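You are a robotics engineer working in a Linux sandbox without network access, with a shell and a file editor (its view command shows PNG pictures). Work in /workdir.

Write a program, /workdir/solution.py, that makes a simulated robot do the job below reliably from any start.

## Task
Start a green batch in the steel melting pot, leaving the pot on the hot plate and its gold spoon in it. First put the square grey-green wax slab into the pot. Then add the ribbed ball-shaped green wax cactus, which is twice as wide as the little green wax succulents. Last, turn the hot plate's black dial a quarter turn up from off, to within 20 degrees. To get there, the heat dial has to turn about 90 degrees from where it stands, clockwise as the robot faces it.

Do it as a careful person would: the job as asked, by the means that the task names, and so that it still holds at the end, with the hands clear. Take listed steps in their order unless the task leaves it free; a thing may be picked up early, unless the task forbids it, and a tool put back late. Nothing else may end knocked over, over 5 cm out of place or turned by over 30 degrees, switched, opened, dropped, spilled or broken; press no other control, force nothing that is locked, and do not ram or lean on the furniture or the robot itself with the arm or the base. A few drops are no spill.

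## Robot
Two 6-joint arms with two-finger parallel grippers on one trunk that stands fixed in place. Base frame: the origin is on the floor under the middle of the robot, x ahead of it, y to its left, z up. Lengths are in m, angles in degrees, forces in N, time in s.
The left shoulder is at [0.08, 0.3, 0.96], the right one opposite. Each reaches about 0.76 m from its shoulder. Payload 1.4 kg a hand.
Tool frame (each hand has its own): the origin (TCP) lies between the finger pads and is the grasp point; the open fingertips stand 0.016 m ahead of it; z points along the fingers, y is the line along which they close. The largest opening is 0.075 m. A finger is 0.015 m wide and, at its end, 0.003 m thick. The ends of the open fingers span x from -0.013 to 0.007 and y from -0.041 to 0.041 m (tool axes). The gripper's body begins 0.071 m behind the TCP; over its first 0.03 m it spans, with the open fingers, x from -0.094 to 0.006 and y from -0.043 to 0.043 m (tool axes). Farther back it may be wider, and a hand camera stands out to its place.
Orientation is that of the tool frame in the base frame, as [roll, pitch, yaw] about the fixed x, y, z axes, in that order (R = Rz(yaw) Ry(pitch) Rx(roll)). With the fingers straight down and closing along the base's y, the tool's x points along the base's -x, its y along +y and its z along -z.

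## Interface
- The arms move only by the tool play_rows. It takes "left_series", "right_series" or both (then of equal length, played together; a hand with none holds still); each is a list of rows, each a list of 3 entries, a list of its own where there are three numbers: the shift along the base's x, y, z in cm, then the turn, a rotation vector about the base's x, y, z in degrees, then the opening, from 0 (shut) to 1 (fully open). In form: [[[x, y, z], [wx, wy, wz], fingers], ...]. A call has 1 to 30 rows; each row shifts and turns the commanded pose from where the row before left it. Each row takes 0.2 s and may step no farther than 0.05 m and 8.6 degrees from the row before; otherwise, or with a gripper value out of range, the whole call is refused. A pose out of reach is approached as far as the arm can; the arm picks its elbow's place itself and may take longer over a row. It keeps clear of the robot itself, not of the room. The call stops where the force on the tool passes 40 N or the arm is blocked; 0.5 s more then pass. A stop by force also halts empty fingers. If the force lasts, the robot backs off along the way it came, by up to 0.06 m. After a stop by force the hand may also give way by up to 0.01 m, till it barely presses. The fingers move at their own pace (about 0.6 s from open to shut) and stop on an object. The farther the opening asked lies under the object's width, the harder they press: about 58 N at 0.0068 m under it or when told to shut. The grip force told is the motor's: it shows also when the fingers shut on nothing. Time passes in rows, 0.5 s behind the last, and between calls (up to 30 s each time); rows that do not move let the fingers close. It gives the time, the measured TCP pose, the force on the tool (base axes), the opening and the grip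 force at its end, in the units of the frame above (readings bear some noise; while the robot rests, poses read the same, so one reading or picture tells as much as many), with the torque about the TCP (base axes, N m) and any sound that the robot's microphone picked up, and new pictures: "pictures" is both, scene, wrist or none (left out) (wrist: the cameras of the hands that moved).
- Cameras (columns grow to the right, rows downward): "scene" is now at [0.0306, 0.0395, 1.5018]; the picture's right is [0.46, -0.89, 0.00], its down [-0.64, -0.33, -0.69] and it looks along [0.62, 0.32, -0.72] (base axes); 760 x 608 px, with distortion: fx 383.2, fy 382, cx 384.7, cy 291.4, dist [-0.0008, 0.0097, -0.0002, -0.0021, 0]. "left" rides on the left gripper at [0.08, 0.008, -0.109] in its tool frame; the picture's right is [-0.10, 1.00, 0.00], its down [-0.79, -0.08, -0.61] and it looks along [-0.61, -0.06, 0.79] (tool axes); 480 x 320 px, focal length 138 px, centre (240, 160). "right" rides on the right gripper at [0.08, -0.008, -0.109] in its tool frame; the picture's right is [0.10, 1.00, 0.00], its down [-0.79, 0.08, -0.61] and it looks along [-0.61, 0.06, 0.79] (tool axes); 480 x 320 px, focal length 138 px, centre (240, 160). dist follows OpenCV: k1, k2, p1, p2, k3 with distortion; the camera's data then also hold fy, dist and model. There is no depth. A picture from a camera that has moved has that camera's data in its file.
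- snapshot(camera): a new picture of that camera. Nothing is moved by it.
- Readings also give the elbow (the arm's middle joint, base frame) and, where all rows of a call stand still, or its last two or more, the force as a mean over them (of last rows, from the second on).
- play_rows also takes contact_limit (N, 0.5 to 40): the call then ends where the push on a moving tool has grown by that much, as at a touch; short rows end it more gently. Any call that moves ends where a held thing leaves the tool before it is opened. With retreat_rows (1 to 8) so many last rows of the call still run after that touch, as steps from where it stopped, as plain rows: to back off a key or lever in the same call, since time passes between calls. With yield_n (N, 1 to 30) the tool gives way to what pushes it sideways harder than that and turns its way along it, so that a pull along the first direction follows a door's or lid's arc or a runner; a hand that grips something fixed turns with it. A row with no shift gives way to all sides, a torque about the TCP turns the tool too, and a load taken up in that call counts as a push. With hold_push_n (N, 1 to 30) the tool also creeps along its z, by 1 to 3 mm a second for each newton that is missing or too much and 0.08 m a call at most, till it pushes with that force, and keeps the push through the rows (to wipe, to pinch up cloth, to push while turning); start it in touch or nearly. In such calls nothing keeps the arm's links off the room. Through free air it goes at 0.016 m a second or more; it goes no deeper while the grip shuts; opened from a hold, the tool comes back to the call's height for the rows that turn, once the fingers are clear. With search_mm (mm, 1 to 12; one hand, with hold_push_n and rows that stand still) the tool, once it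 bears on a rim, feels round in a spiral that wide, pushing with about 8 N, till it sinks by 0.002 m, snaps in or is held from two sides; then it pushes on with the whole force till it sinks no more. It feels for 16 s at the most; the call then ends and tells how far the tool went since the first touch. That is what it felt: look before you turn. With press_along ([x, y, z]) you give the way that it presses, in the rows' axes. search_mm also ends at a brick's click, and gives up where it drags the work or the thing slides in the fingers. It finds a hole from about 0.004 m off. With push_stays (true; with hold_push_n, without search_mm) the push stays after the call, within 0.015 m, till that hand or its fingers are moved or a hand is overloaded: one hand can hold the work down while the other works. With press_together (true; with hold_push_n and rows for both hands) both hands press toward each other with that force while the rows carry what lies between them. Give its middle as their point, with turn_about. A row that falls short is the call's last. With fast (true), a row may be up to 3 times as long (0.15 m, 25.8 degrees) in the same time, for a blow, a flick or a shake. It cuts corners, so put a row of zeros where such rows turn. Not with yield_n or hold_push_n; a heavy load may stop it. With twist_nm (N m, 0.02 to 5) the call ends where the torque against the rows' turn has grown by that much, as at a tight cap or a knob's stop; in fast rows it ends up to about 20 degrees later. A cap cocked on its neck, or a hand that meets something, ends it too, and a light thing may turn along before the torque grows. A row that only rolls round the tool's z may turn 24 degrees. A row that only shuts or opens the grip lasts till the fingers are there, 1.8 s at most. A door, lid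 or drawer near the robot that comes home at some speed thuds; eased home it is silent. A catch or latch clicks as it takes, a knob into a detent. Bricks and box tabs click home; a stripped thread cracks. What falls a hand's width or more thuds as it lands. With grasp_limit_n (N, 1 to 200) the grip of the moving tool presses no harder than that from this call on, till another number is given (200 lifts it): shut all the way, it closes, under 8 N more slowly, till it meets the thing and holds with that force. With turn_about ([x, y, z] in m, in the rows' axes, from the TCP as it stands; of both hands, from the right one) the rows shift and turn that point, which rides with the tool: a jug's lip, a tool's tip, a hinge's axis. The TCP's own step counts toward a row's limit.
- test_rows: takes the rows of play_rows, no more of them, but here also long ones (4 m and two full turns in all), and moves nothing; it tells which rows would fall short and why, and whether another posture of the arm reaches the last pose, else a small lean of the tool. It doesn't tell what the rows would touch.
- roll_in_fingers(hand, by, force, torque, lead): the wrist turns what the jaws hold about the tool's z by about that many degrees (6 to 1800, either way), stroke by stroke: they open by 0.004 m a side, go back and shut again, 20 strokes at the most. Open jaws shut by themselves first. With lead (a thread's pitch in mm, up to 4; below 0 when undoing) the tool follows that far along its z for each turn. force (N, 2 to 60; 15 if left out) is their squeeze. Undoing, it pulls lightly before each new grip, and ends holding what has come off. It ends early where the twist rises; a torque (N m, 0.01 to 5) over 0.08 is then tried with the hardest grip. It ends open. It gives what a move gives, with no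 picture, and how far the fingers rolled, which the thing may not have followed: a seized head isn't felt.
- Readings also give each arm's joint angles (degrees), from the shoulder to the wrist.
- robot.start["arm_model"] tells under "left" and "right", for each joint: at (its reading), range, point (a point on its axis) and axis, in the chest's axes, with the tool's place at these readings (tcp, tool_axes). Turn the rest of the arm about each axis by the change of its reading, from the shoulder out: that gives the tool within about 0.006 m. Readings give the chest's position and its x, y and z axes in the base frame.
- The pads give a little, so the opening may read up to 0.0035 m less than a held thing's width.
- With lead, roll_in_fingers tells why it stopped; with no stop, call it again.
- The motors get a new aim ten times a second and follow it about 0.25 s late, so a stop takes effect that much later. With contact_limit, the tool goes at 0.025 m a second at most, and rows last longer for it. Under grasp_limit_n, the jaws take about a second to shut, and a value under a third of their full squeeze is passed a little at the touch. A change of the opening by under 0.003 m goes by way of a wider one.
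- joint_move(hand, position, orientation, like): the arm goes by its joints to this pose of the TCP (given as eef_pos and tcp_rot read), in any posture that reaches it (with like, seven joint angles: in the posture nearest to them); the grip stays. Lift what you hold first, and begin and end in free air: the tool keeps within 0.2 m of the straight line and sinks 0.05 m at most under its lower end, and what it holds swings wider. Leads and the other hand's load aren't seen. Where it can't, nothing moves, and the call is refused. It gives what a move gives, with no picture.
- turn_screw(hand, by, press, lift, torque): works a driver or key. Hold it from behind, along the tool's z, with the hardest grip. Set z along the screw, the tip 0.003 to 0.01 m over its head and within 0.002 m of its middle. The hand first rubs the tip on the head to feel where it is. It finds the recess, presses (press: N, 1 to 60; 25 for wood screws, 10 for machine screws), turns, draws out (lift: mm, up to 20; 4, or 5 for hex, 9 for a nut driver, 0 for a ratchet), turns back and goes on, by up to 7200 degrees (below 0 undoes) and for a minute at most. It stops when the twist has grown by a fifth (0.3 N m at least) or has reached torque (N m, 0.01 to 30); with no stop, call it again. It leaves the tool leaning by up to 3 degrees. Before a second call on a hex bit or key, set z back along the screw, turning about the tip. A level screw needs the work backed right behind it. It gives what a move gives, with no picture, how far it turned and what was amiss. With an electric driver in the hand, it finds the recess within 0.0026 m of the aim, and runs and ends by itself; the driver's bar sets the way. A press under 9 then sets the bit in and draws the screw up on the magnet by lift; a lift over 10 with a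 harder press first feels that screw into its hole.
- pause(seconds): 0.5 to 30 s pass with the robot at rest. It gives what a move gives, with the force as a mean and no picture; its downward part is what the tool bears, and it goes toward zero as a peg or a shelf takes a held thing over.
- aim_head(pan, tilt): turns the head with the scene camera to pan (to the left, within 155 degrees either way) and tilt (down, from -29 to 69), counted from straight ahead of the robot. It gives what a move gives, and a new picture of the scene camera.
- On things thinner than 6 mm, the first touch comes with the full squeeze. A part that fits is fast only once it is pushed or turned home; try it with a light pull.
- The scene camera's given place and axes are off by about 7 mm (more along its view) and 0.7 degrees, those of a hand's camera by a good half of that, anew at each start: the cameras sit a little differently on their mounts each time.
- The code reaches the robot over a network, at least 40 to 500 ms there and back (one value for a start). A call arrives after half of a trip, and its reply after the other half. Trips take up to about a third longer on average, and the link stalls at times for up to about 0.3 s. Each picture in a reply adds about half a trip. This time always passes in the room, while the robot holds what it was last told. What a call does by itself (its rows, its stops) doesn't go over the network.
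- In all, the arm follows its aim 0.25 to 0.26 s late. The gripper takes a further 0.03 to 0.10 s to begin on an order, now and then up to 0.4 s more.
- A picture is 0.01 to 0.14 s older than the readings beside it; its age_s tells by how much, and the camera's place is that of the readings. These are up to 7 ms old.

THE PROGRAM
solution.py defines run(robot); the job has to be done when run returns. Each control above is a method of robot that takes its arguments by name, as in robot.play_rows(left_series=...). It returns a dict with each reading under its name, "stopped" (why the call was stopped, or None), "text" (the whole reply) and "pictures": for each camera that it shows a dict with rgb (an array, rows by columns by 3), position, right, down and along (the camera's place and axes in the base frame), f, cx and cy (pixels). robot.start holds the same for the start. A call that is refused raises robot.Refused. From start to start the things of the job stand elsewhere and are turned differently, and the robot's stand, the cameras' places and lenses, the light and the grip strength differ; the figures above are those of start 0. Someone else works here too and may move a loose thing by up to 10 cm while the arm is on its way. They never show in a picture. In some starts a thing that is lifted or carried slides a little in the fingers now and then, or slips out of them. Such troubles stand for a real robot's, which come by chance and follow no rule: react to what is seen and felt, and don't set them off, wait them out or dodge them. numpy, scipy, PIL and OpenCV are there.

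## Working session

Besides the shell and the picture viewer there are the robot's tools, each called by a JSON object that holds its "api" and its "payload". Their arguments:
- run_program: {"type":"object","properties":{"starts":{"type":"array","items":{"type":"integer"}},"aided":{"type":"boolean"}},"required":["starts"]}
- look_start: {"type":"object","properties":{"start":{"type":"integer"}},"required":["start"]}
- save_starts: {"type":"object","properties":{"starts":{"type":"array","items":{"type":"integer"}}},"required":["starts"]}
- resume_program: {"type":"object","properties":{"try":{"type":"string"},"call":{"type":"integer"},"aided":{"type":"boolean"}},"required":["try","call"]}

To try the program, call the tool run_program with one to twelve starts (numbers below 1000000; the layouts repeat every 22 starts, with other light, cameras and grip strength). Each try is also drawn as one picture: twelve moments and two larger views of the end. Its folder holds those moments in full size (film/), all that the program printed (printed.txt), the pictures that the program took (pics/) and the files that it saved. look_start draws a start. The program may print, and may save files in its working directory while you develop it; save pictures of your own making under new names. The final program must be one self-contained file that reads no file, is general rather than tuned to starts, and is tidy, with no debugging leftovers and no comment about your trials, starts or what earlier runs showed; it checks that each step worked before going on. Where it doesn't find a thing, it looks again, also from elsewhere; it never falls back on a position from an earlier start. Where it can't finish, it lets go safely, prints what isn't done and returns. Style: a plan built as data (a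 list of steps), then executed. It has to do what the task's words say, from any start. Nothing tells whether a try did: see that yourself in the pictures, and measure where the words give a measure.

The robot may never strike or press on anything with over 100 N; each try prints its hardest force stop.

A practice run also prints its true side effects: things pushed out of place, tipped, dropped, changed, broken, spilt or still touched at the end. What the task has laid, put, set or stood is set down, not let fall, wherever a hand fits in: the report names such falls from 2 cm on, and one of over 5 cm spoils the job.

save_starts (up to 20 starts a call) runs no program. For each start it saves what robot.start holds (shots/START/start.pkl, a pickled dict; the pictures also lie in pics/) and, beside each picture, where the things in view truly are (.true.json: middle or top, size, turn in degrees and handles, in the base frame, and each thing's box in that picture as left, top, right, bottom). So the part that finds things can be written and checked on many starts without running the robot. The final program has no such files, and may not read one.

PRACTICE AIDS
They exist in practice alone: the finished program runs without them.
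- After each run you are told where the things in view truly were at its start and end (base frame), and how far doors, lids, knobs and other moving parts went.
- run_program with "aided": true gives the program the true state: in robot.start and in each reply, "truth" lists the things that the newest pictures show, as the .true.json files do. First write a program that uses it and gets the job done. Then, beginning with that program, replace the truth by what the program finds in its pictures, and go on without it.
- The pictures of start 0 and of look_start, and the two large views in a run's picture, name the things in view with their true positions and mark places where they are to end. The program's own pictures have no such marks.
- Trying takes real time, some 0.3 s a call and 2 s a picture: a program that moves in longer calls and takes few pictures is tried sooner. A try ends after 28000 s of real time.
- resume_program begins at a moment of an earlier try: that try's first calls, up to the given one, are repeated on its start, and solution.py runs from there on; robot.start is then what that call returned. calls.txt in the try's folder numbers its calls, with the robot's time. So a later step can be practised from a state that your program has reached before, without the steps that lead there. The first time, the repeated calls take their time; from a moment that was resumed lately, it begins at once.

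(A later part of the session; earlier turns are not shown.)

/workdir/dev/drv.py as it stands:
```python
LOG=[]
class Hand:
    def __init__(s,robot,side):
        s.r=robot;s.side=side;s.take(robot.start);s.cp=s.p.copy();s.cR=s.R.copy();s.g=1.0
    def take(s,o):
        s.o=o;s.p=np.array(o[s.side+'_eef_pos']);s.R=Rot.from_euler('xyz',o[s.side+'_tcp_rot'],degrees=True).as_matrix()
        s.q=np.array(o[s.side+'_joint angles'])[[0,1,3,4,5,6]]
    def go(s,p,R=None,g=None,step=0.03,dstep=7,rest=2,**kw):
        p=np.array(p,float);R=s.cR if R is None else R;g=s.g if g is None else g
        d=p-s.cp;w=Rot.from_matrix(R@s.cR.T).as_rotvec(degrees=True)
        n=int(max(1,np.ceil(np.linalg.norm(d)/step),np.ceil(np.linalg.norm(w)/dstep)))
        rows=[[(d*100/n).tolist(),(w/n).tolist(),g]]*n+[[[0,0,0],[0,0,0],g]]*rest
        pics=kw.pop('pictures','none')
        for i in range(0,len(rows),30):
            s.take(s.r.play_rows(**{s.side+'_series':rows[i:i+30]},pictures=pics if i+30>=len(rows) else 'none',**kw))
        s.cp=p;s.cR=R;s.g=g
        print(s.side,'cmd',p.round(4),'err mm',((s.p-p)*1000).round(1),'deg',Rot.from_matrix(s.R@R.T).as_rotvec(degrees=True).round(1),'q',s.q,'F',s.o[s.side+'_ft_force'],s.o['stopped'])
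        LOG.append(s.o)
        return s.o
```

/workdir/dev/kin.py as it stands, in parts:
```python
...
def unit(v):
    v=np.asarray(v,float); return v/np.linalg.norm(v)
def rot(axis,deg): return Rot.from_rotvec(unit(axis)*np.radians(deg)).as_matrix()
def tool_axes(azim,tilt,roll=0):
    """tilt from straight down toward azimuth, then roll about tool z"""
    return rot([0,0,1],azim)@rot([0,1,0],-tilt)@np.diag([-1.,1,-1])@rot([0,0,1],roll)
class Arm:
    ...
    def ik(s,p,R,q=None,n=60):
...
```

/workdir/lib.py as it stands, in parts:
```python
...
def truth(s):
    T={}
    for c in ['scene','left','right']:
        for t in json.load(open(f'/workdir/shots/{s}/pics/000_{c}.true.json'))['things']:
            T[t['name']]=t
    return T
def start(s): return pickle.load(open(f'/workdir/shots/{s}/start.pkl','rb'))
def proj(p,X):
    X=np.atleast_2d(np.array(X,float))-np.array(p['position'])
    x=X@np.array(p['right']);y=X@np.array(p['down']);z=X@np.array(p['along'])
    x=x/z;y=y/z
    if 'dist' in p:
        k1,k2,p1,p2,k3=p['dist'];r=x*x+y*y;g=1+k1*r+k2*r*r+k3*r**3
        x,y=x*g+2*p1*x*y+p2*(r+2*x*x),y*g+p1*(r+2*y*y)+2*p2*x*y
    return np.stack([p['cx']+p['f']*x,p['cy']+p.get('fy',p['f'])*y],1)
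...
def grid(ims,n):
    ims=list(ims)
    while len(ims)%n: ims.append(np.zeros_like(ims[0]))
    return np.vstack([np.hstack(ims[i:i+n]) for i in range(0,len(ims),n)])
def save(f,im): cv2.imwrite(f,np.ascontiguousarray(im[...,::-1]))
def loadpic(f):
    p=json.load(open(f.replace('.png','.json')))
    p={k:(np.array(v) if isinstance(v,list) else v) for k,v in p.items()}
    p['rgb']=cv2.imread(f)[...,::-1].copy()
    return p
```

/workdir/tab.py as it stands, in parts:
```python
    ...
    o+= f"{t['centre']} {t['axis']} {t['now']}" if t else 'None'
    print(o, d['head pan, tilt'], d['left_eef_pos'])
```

View /tmp/a.png

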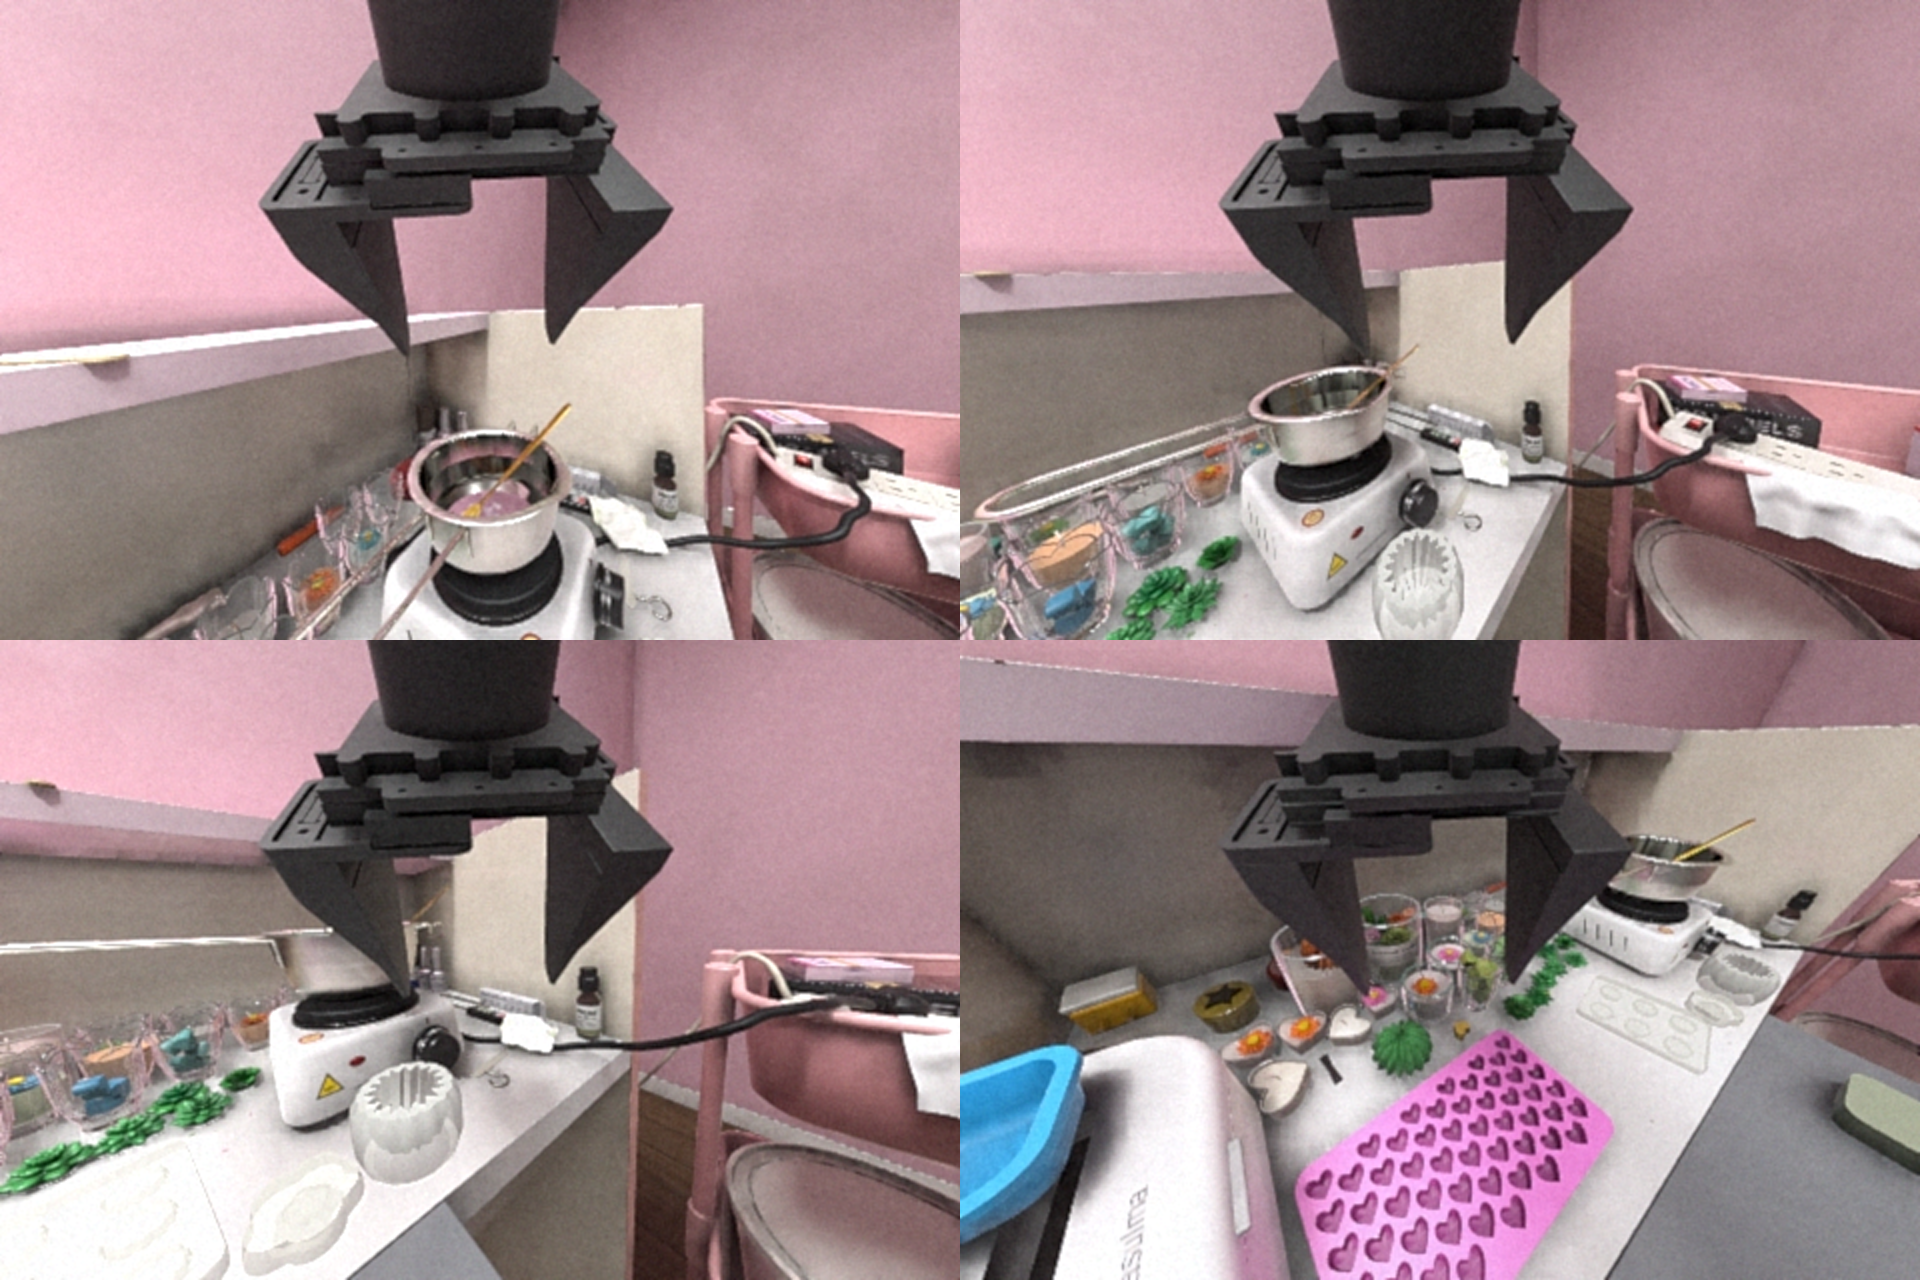

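View /tmp/b.png

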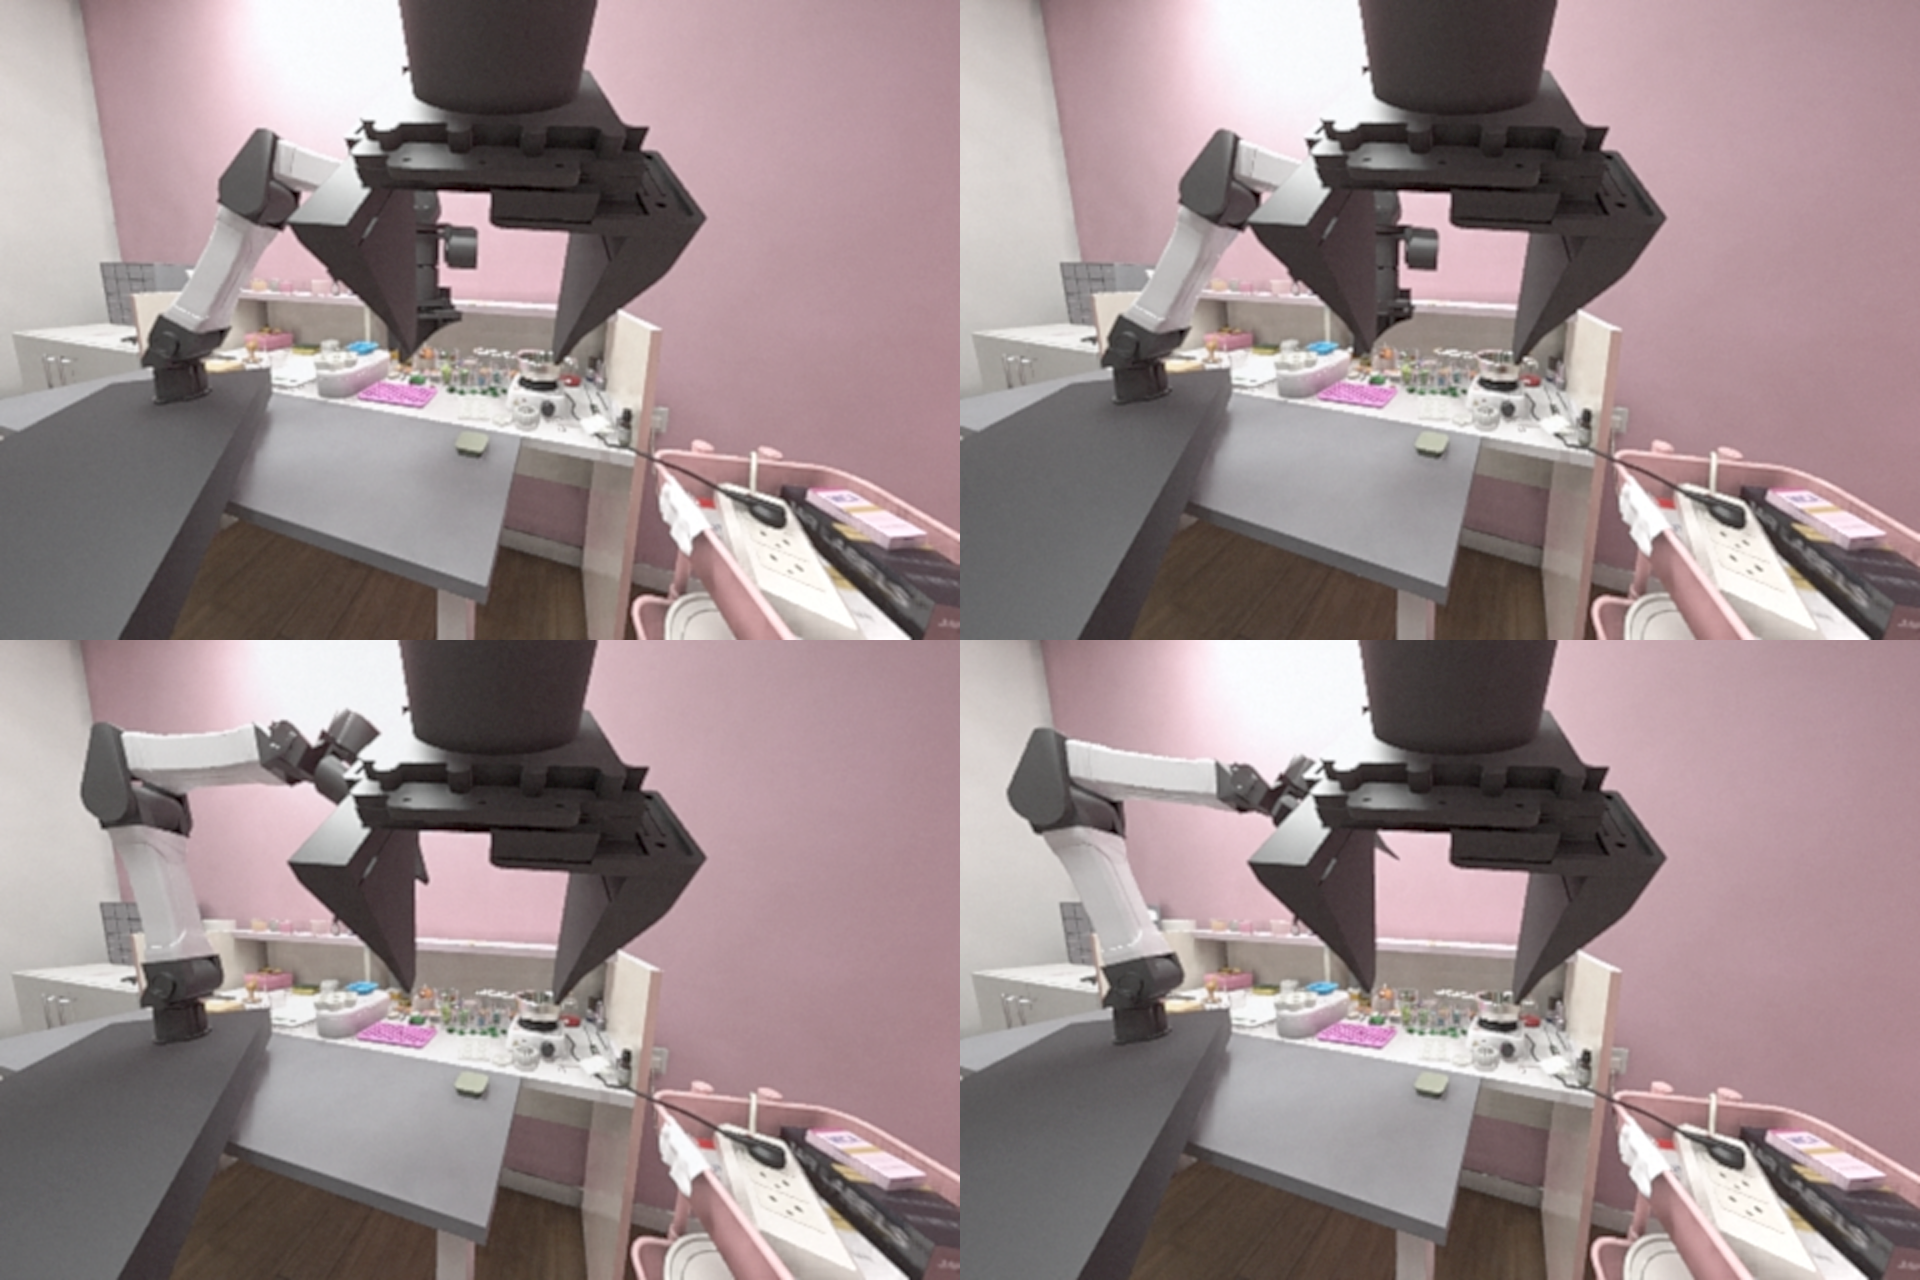

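```bash
cd /workdir; python3 - <<'E'
import sys; sys.path.insert(0,'dev')
from kin import *; from lib import *
a=Arm(start(0),'left')
C=np.array([0.03,0.02,1.5])
p=np.array([0.28,-0.06,1.33]); v=unit(p+[0,0.08,0]-C); z=np.array([0,-1.,0]); z=unit(z-v*(z@v))
R=np.stack([np.cross(v,z),v,z],1);print(R.round(3))
for r in range(0,360,45):
    print(r,a.ik(p,R@rot([0,0,1],r),[45,0,90,0,90,0]))
E
```

```text
[[-0.562  0.827  0.   ]
 [-0.     0.    -1.   ]
 [-0.827 -0.562 -0.   ]]
0 (array([38.40932708,  2.22893717, 67.04021481, 20.78806071, 38.42160549,
       34.16195387]), np.float64(2.947569880056492e-06))
45 (array([ 42.51048288,  -2.18849563,  69.57443604,  22.64013454,
        42.54870651, -10.81204298]), np.float64(4.17935142907422e-06))
90 (array([ 46.60084162,  -8.89171808,  80.57017695,  18.30442855,
        46.64596954, -55.78091381]), np.float64(6.479390642281631e-06))
135 (array([  47.68165885,  -13.38543276,   92.57090521,   10.76446996,
         47.71102118, -100.75875647]), np.float64(1.180095356448131e-06))
180 (array([  45.42893974,  -13.78923847,  100.53665426,    3.09956363,
         45.41290666, -118.        ]), np.float64(0.09893864762876996))
225 (array([ 38.87255378,  -6.89514956,  98.45078272,  -1.37850094,
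        38.78066578, 118.        ]), np.float64(0.1825051014007746))
270 (array([ 37.08346828,  -2.40427765,  87.29481943,   5.14695653,
        37.04986307, 118.        ]), np.float64(0.02207397697187202))
315 (array([36.38911786,  1.77504364, 74.97027899, 13.30114882, 36.37214492,
       79.16938995]), np.float64(7.269604730325634e-07))
```

```bash
cd /workdir; cat > dev/e2.py <<'E'
def run(robot):
    L=Hand(robot,'left')
    o=L.go(L.p+[0,0,0.1],tool_axes(0,15))
    L.go([0.4,0.15,1.2],tool_axes(-30,65))
    C=np.array([0.03,0.02,1.5])
    p=np.array([0.28,-0.06,1.33]); v=unit(p+[0,0.08,0]-C); z=np.array([0,-1.,0]); z=unit(z-v*(z@v))
    R=np.stack([np.cross(v,z),v,z],1)
    L.go(p,R)
    robot.aim_head(pan=0,tilt=33)
    for r,g in [(0,1),(0,0),(45,1),(90,1),(90,0),(90,0.7),(0,1),(-75,1)]:
        L.go(p,R@rot([0,0,1],r),g=g,rest=4,pictures='both')
    pickle.dump(LOG,open('log.pkl','wb'))
E
cat dev/kin.py dev/drv.py dev/e2.py > solution.py
```

```text
(no output)
```

{"api": "run_program", "payload": {"starts": [1], "aided": true}}

```text
start 1: the program ran to its end; ended at 34 s after 12 calls; force stops 0; side effects: none; picture: runs/004_start1/film.png
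truly, at the start (base frame, m): grey-green wax slab middle [0.403, 0.12, 0.759], turned -45.0 degrees; steel melting pot middle [0.62, 0.248, 0.849], turned -43.0 degrees; green wax cactus middle [0.405, 0.483, 0.764], turned -37.0 degrees; heat dial middle [0.61, 0.138, 0.778], turned to 0.0 degrees (shut 0.0, open 252.0); lime wax heart middle [0.466, 0.419, 0.81], turned -156.0 degrees; flat daisy mould middle [0.484, 0.256, 0.755], turned -32.0 degrees; lime wax heart middle [0.479, 0.415, 0.803], turned 122.0 degrees; rose-shaped wax succulent middle [0.473, 0.378, 0.759], turned -45.0 degrees; pointed wax succulent middle [0.495, 0.356, 0.758], turned -45.0 degrees; lime wax heart middle [0.478, 0.435, 0.808], turned 72.0 degrees; tulip glass of lime hearts middle [0.478, 0.423, 0.777], turned 6.0 degrees; pink heart mould middle [0.336, 0.419, 0.756], turned -42.0 degrees; plump-leaved wax succulent middle [0.526, 0.346, 0.757], turned -45.0 degrees; ochre wax heart middle [0.437, 0.435, 0.754], turned 155.0 degrees; tulip glass of sage hearts middle [0.521, 0.397, 0.777], turned -11.0 degrees; bead-leaved wax succulent middle [0.55, 0.33, 0.757], turned -45.0 degrees
truly, at the end (base frame, m): grey-green wax slab middle [0.403, 0.12, 0.759], turned -45.0 degrees; steel melting pot middle [0.62, 0.248, 0.849], turned -43.0 degrees; green wax cactus middle [0.405, 0.483, 0.764], turned -37.0 degrees; heat dial middle [0.61, 0.138, 0.778], turned to 0.0 degrees (shut 0.0, open 252.0); gloves box middle [0.52, -0.422, 0.752], turned -34.0 degrees; white tissue middle [0.551, -0.167, 0.794], its own corners [[0.514, -0.192, 0.772], [0.547, -0.209, 0.779], [0.594, -0.146, 0.784], [0.564, -0.136, 0.763]], 47% lying open; dye chips box middle [0.561, -0.459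, 0.791], turned -56.0 degrees; power strip middle [0.619, -0.23, 0.767], turned -62.0 degrees; cotton wicks box middle [0.614, -0.239, 0.737], turned -37.0 degrees; hot plate plug middle [0.64, -0.205, 0.794], turned -62.0 degrees; scrap of wrapping film middle [0.616, -0.15, 0.763], turned -38.0 degrees; red power switch middle [0.674, -0.201, 0.785], turned to 11.0 degrees (shut -11.0, open 11.0); mica box middle [0.733, -0.276, 0.8], turned -24.0 degrees; jar labels box middle [0.72, -0.292, 0.757], turned -37.0 degrees; red pen cap middle [0.501, -0.379, 0.538], turned 120.0 degrees; blue pen cap middle [0.437, -0.433, 0.538], turned -98.0 degrees
truly, parts that move: heat dial turns from 0 (shut) to 252 (open) degrees: 0 at the start, 0 to 0 on the way, 0 at the end; red power switch turns from -11 (shut) to 11 (open) degrees: 11 at the start, 11 to 11 on the way, 11 at the end
left cmd [0.3971 0.3006 0.985 ] err mm [ 1.  1. -4.] deg [ 0.   0.9 -0.1] q [-0.3 10.9 91.6 63.4 89.9 -0.3] F [-0.3, 0.3, -2.2] None
left cmd [0.4  0.15 1.2 ] err mm [ 1.8  1.1 -5. ] deg [0.3 1.3 0.8] q [ 20.3 -13.4  87.5  42.5  81.9  -3.6] F [0.0, 1.3, -2.0] None
left cmd [ 0.28 -0.06  1.33] err mm [ 0.8  3.4 -1.1] deg [0.5 0.2 0.4] q [37.9  1.9 67.1 21.8 38.4 33.7] F [-0.8, 1.9, -1.3] None
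left cmd [ 0.28 -0.06  1.33] err mm [ 0.7  3.3 -1.1] deg [0.5 0.2 0.4] q [38.   1.9 67.1 21.8 38.4 33.7] F [-0.6, 1.2, -0.7] None
left cmd [ 0.28 -0.06  1.33] err mm [0.8 2.9 0.8] deg [ 0.1 -0.   0.4] q [38.   1.9 67.2 21.1 38.3 34.1] F [-0.1, -0.6, 0.3] None
left cmd [ 0.28 -0.06  1.33] err mm [ 3.4 -1.7 -1. ] deg [ 0.4  0.4 -0.2] q [ 42.2  -1.2  68.5  23.3  42.1 -10.8] F [2.5, -1.3, 2.6] None
left cmd [ 0.28 -0.06  1.33] err mm [ 1.4 -1.  -2.5] deg [0.4 0.8 0.1] q [ 46.5  -8.6  80.4  18.7  46.5 -55.4] F [1.8, -1.1, 2.3] None
left cmd [ 0.28 -0.06  1.33] err mm [ 1.2 -0.9 -2.2] deg [0.3 0.5 0.2] q [ 46.5  -8.6  80.5  18.6  46.6 -55.6] F [1.4, -2.1, 2.6] None
left cmd [ 0.28 -0.06  1.33] err mm [ 1.2 -0.8 -2.2] deg [0.3 0.5 0.1] q [ 46.5  -8.7  80.5  18.6  46.6 -55.6] F [1.2, -0.9, 2.2] None
left cmd [ 0.28 -0.06  1.33] err mm [-4.3  1.6  3.3] deg [-0.1 -0.5  0.2] q [38.7  1.5 67.1 21.2 38.9 33.8] F [-0.3, -0.2, 1.3] None
left cmd [ 0.28 -0.06  1.33] err mm [ 2.  -1.2 -2.3] deg [ 0.4  0.2 -0. ] q [ 36.4  -0.3  82.9   8.1  36.4 108.9] F [1.7, -2.3, 1.1] None
```

```bash
cd /workdir; python3 - <<'E'
import sys; sys.path.insert(0,'dev')
from kin import *; from lib import *
LOG=pickle.load(open('runs/004_start1/log.pkl','rb'))
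def ortho(o,ax,off,k=3000):
    p=o['pictures']['scene'];t=np.array(o['left_eef_pos']);R=Rot.from_euler('xyz',o['left_tcp_rot'],degrees=True).as_matrix()
    zs=np.arange(-0.25,0.05,1/k);xs=np.arange(-0.11,0.13,1/k)
    Z,X=np.meshgrid(zs,xs);P=np.zeros(Z.shape+(3,));P[...,2]=Z;P[...,ax]=X;P[...,1-ax]=off
    uv=proj(p,P.reshape(-1,3)@R.T+t).reshape(Z.shape+(2,)).astype(np.float32)
    im=cv2.remap(p['rgb'],uv[...,0],uv[...,1],cv2.INTER_CUBIC);im=(255*(im/255.)**.6).astype(np.uint8)
    for z in range(-24,6,2):
        u=int((z/100+.25)*k);cv2.line(im,(u,0),(u,2000),(0,255,255) if z else (255,0,0),1);cv2.putText(im,str(z),(u+2,14),0,.5,(0,0,255))
    for x in range(-10,14,2):
        v=int((x/100+.11)*k);cv2.line(im,(0,v),(2000,v),(0,255,255) if x else (255,0,0),1);cv2.putText(im,str(x),(2,v-2),0,.5,(0,0,255))
    return im
save('/tmp/a.png',grid([ortho(LOG[4],0,0),ortho(LOG[3],0,0),ortho(LOG[6],1,0),ortho(LOG[7],1,0)],2))
E
```

```text
(no output)
```

View /tmp/a.png

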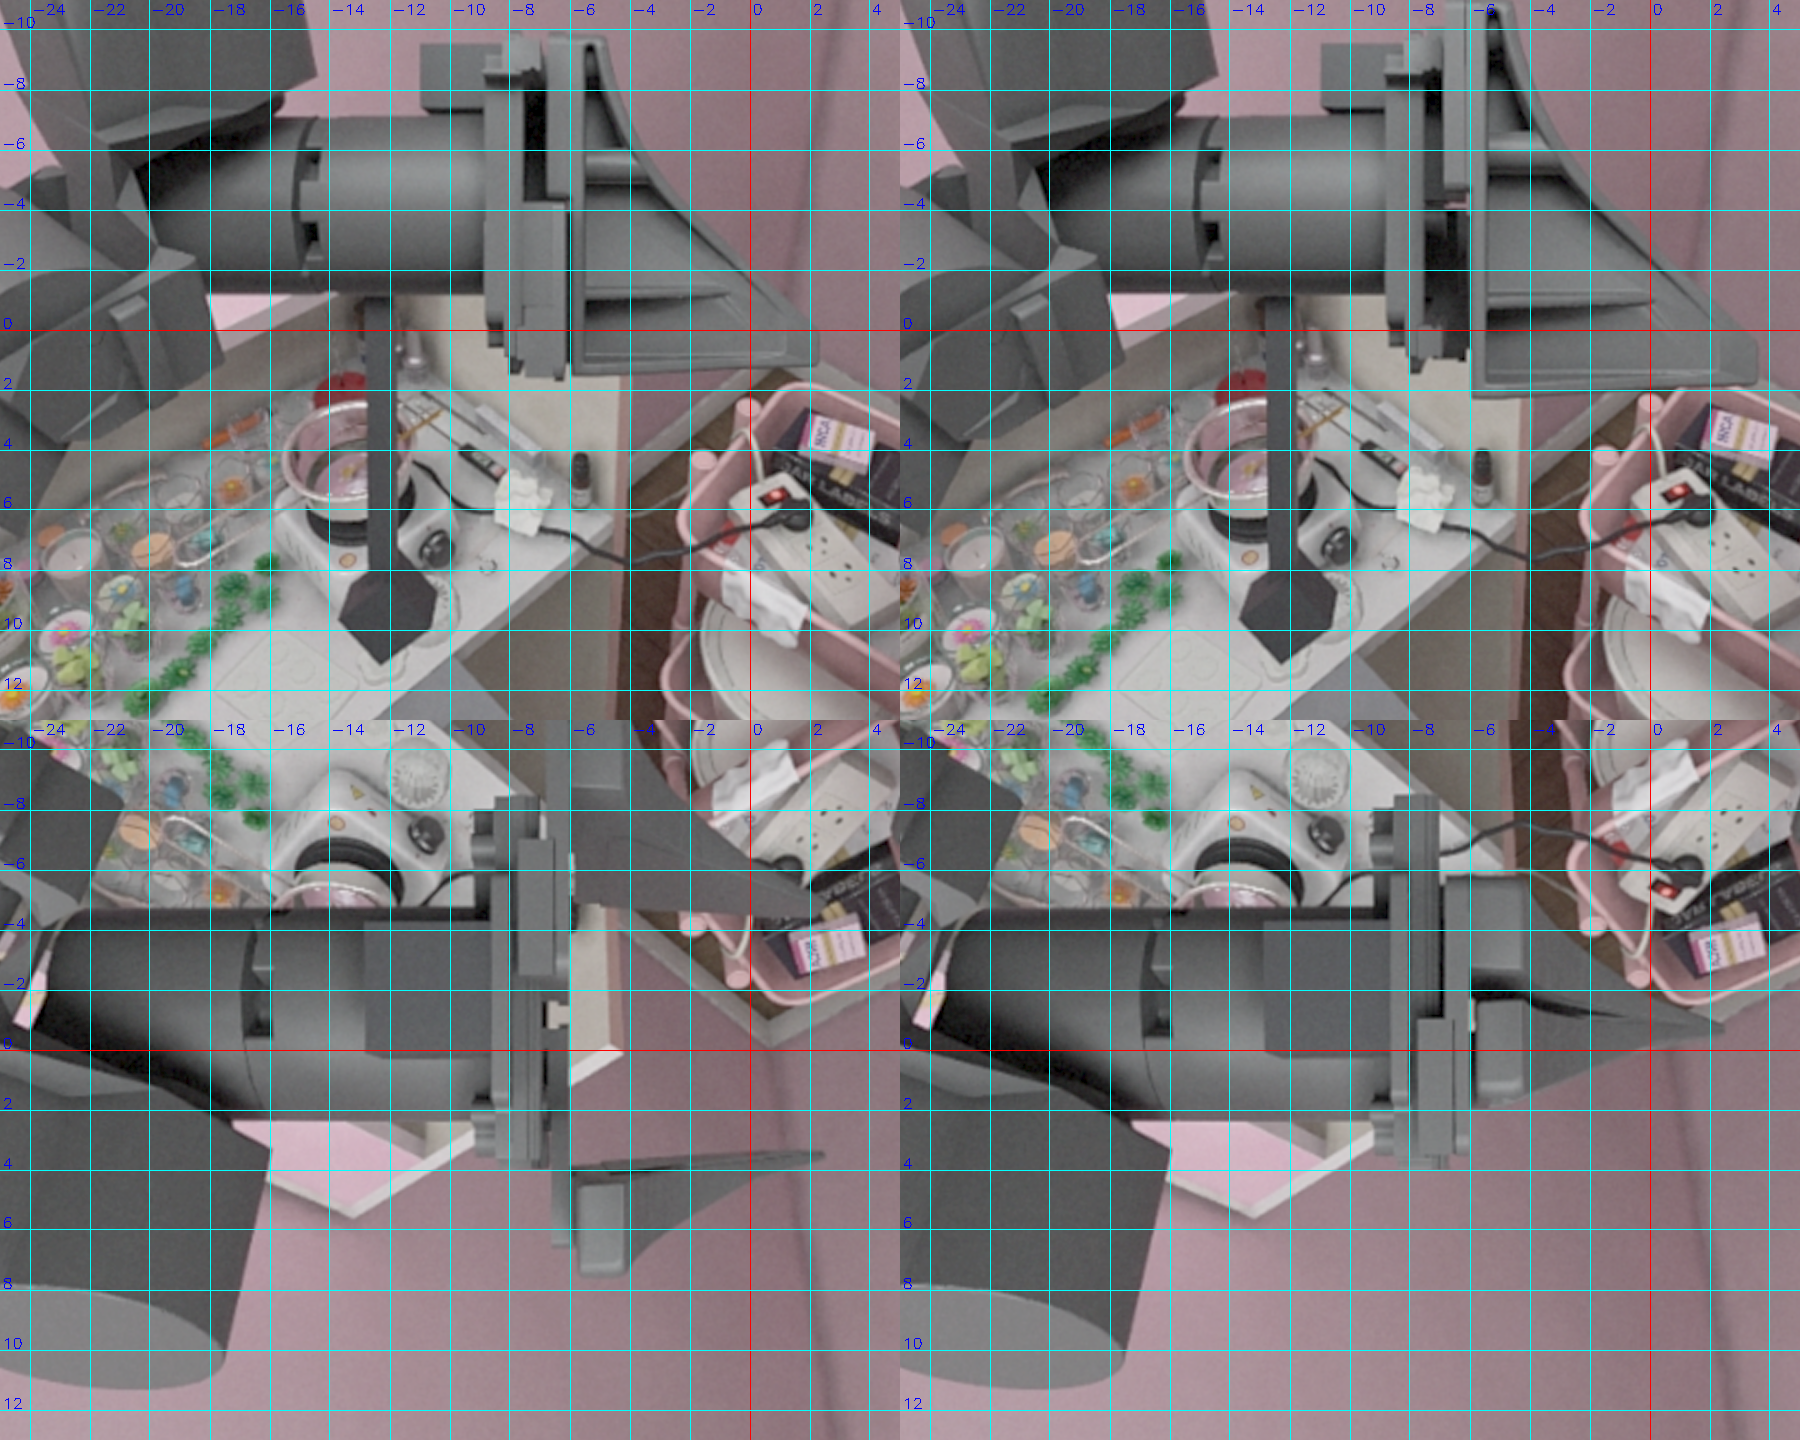

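```bash
cd /workdir; cat >> lib.py <<'E'
def ring(c,r,n=60,ax=None):
    a=np.linspace(0,2*np.pi,n)
    if ax is None: e1,e2=np.array([1.,0,0]),np.array([0,1.,0])
    else: e2=np.array([0,0,1.]);e1=np.cross(e2,ax)
    return np.array(c)+r*(np.outer(np.cos(a),e1)+np.outer(np.sin(a),e2))
def rect(t,z=None):
    a=np.radians(t['yaw']);e1=np.array([np.cos(a),np.sin(a),0]);e2=np.array([-e1[1],e1[0],0]);c=np.array(t['centre']);c[2]=t['foot_top_z'][1] if z is None else z
    return np.array([c+i*e1*t['size'][0]/2+j*e2*t['size'][1]/2 for i,j in [(1,1),(1,-1),(-1,-1),(-1,1),(1,1)]])
def overlay(p,curves,k=2,col=(0,255,255)):
    im=cv2.resize(p['rgb'],None,fx=k,fy=k,interpolation=cv2.INTER_CUBIC)
    for c in curves:
        if ((np.array(c)-p['position'])@p['along']).min()<0.01: continue
        cv2.polylines(im,[(((proj(p,c)+.5)*k-.5)*16).astype(np.int32)],False,col,1,cv2.LINE_AA,4)
    return im
def bowl(t):
    a=np.radians(t['yaw']);return np.array(t['centre'])+0.0415*np.array([np.cos(a),np.sin(a),0])
def truecurves(T):
    b=bowl(T['steel melting pot']);b[2]=.882
    d=T['heat dial'];ax=np.array([.7071,.7071,0])
    c=[ring(b,.057),ring(np.array(d['pivot'])-.012*ax,.0175,ax=ax),rect(T['grey-green wax slab']),ring(T['green wax cactus']['centre'],.026)]
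    if 'pink heart mould' in T: c.append(rect(T['pink heart mould']))
    return c
E
python3 - <<'E'
from lib import *
LOG=pickle.load(open('runs/003_start0/log.pkl','rb'))
print(str(LOG[-1]['truth'])[:700])
d='runs/003_start0/pics/'
C=truecurves(truth(0))
save('/tmp/a.png',grid([overlay(loadpic(d+n+'.png'),C,2)[::-1,::-1] for n in ['024_left','025_left','022_left','030_left']],2))
save('/tmp/b.png',overlay(loadpic(d+'004_scene.png'),C,4)[800:1800,1000:2500])
E
```

```text
[{'name': 'grey-green wax slab', 'centre': [0.509, 0.085, 0.759], 'size': [0.056, 0.056, 0.019], 'yaw': -45.0, 'tilt': 0, 'foot_top_z': [0.75, 0.769]}, {'name': 'steel melting pot', 'centre': [0.726, 0.212, 0.849], 'size': [0.272, 0.127, 0.066], 'yaw': -43.0, 'tilt': 0, 'foot_top_z': [0.816, 0.882], 'handles': [[0.668, 0.266, 0.877]]}, {'name': 'green wax cactus', 'centre': [0.511, 0.448, 0.764], 'size': [0.052, 0.052, 0.028], 'yaw': -37.0, 'tilt': 0, 'foot_top_z': [0.75, 0.778]}, {'name': 'heat dial', 'centre': [0.716, 0.103, 0.778], 'handles': [[0.714, 0.101, 0.778]], 'moves': 'turns', 'axis': [0.71, 0.71, 0.0], 'pivot': [0.722, 0.109, 0.778], 'now': 0.0, 'shut_open': [0.0, 252.0]}, {'name
```

View /tmp/a.png

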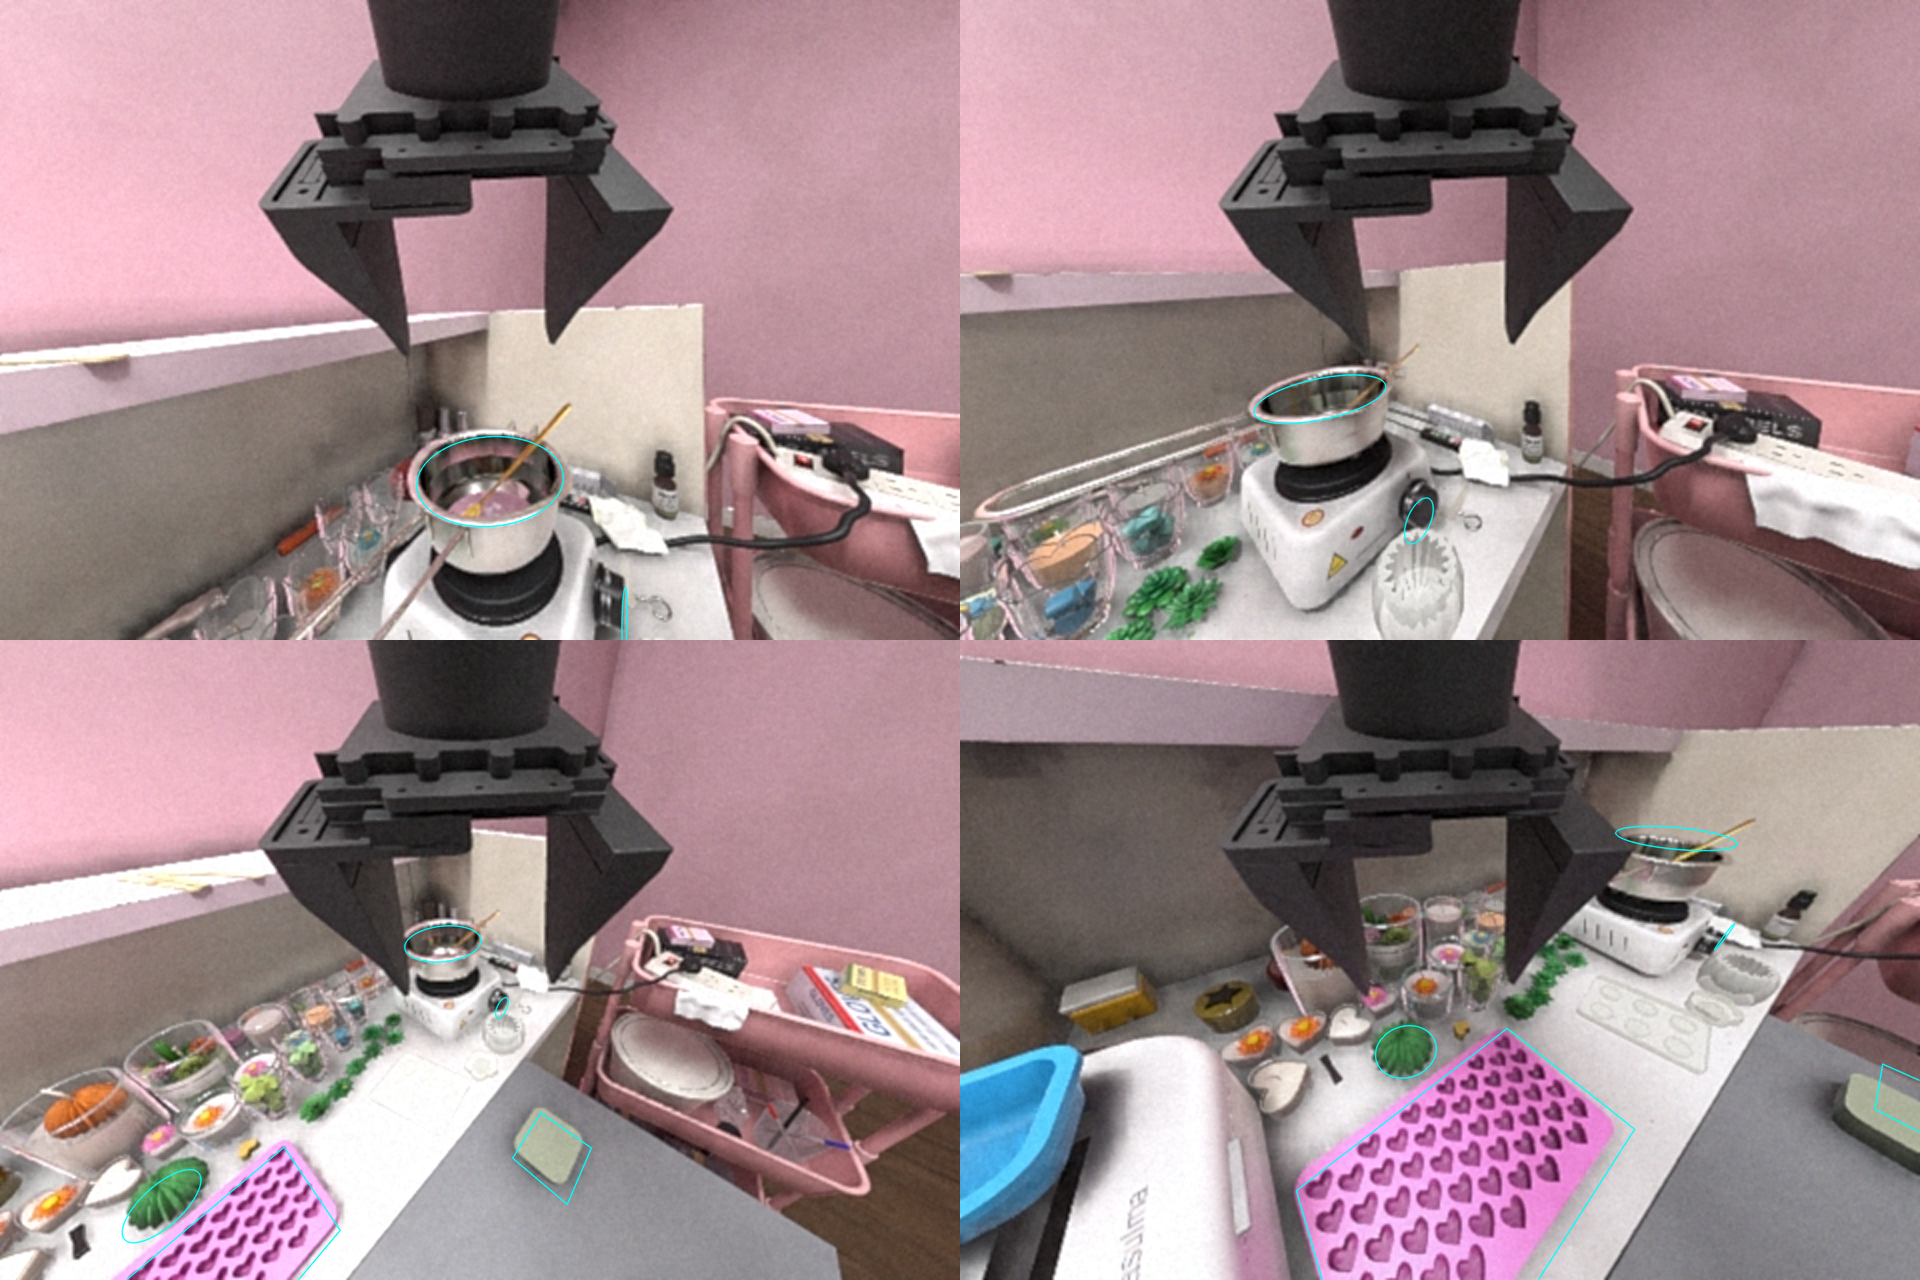

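View /tmp/b.png

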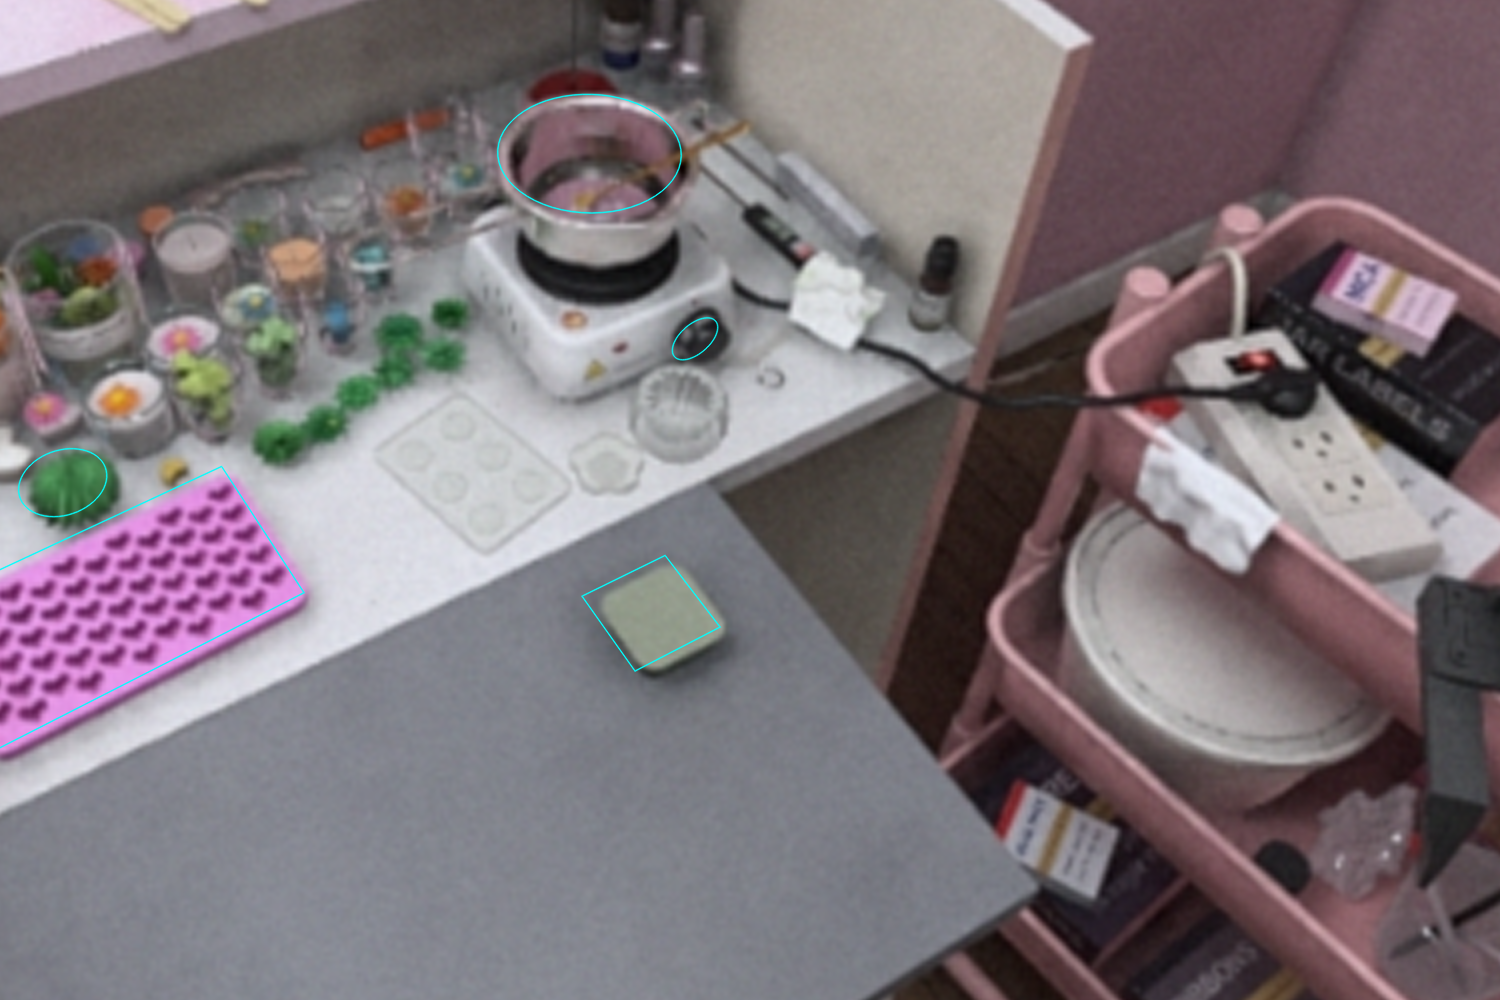

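```bash
cd /workdir; cat > dev/e3.py <<'E'
def dial_R(a,theta,psi):
    az=np.degrees(np.arctan2(a[1],a[0]))
    return rot(a,-psi)@tool_axes(az,90-theta)
def run(robot):
    T={t['name']:t for t in robot.start['truth']}
    a=unit([1,1,0]);D=np.array(T['heat dial']['pivot']);v=np.cross([0,0,1],a)
    L=Hand(robot,'left')
    o=L.go(L.p+[0,0,0.08],tool_axes(0,15))
    up=np.array([0,0,1.])
    L.go(D-0.1*a+0.15*up,dial_R(a,50,0),pictures='wrist')
    L.go(D-0.07*a+0.08*up,dial_R(a,45,0),pictures='wrist')
    L.go(D-0.05*a+0.045*up,dial_R(a,42,0),pictures='wrist')
    L.go(D-0.045*a+0.035*up-0.01*v,dial_R(a,42,-20),pictures='wrist')
    L.go(D-0.07*a+0.08*up,dial_R(a,45,0),pictures='wrist')
    L.go(D-0.05*a+0.07*up-0.03*v,tool_axes(0,35),pictures='wrist')
    L.go(D-0.03*a+0.06*up-0.06*v,tool_axes(-15,45),pictures='wrist')
    L.go(D-0.07*a+0.2*up,tool_axes(0,35),pictures='wrist')
    P=D+0.078*a+0.029*v;P[2]=0.882
    for h in (0.11,0.07,0.04):
        L.go(P+h*up-[0.01,0,0],tool_axes(-8,38),pictures='wrist')
    L.go(P+0.11*up,tool_axes(-8,38),g=0.72,pictures='wrist')
    L.go(P+0.11*up,tool_axes(-8,55),g=1,pictures='wrist')
    L.go([0.4,0.15,0.95],tool_axes(0,15),pictures='wrist')
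    pickle.dump(LOG,open('log.pkl','wb'))
E
cat dev/kin.py dev/drv.py dev/e3.py > solution.py
python3 - <<'E'
import sys; sys.path.insert(0,'dev')
from kin import *; from lib import *
for s in range(8):
    d=start(s);p=d['pictures']['left'];R=Rot.from_euler('xyz',d['left_tcp_rot'],degrees=True).as_matrix()
    print(s,(R.T@(p['position']-d['left_eef_pos'])).round(4),(R.T@p['along']).round(3),(R.T@p['right']).round(3),p['f'],p['cx'],p['cy'],p.get('dist'))
E
```

```text
0 [ 0.0794  0.0081 -0.1091] [-0.61 -0.06  0.79] [-0.098  0.995 -0.   ] 137.5 240.0 160.0 None
1 [ 0.08    0.0083 -0.1092] [-0.61 -0.06  0.79] [-0.097  0.995  0.001] 137.5 240.0 160.0 None
2 [ 0.08    0.0079 -0.1093] [-0.609 -0.059  0.791] [-0.098  0.995 -0.002] 137.5 240.0 160.0 None
3 [ 0.08    0.0072 -0.1093] [-0.609 -0.06   0.791] [-0.097  0.995  0.001] 137.5 240.0 160.0 None
4 [ 0.0798  0.0083 -0.109 ] [-0.61 -0.06  0.79] [-0.098  0.995 -0.   ] 137.5 240.0 160.0 None
5 [ 0.0806  0.0075 -0.109 ] [-0.61  -0.059  0.79 ] [-0.097  0.995 -0.   ] 137.5 240.0 160.0 None
6 [ 0.0802  0.0082 -0.1092] [-0.61  -0.059  0.791] [-0.095  0.995  0.001] 137.5 240.0 160.0 None
7 [ 0.0805  0.0082 -0.1091] [-0.61  -0.061  0.79 ] [-0.098  0.995  0.   ] 137.5 240.0 160.0 None
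```

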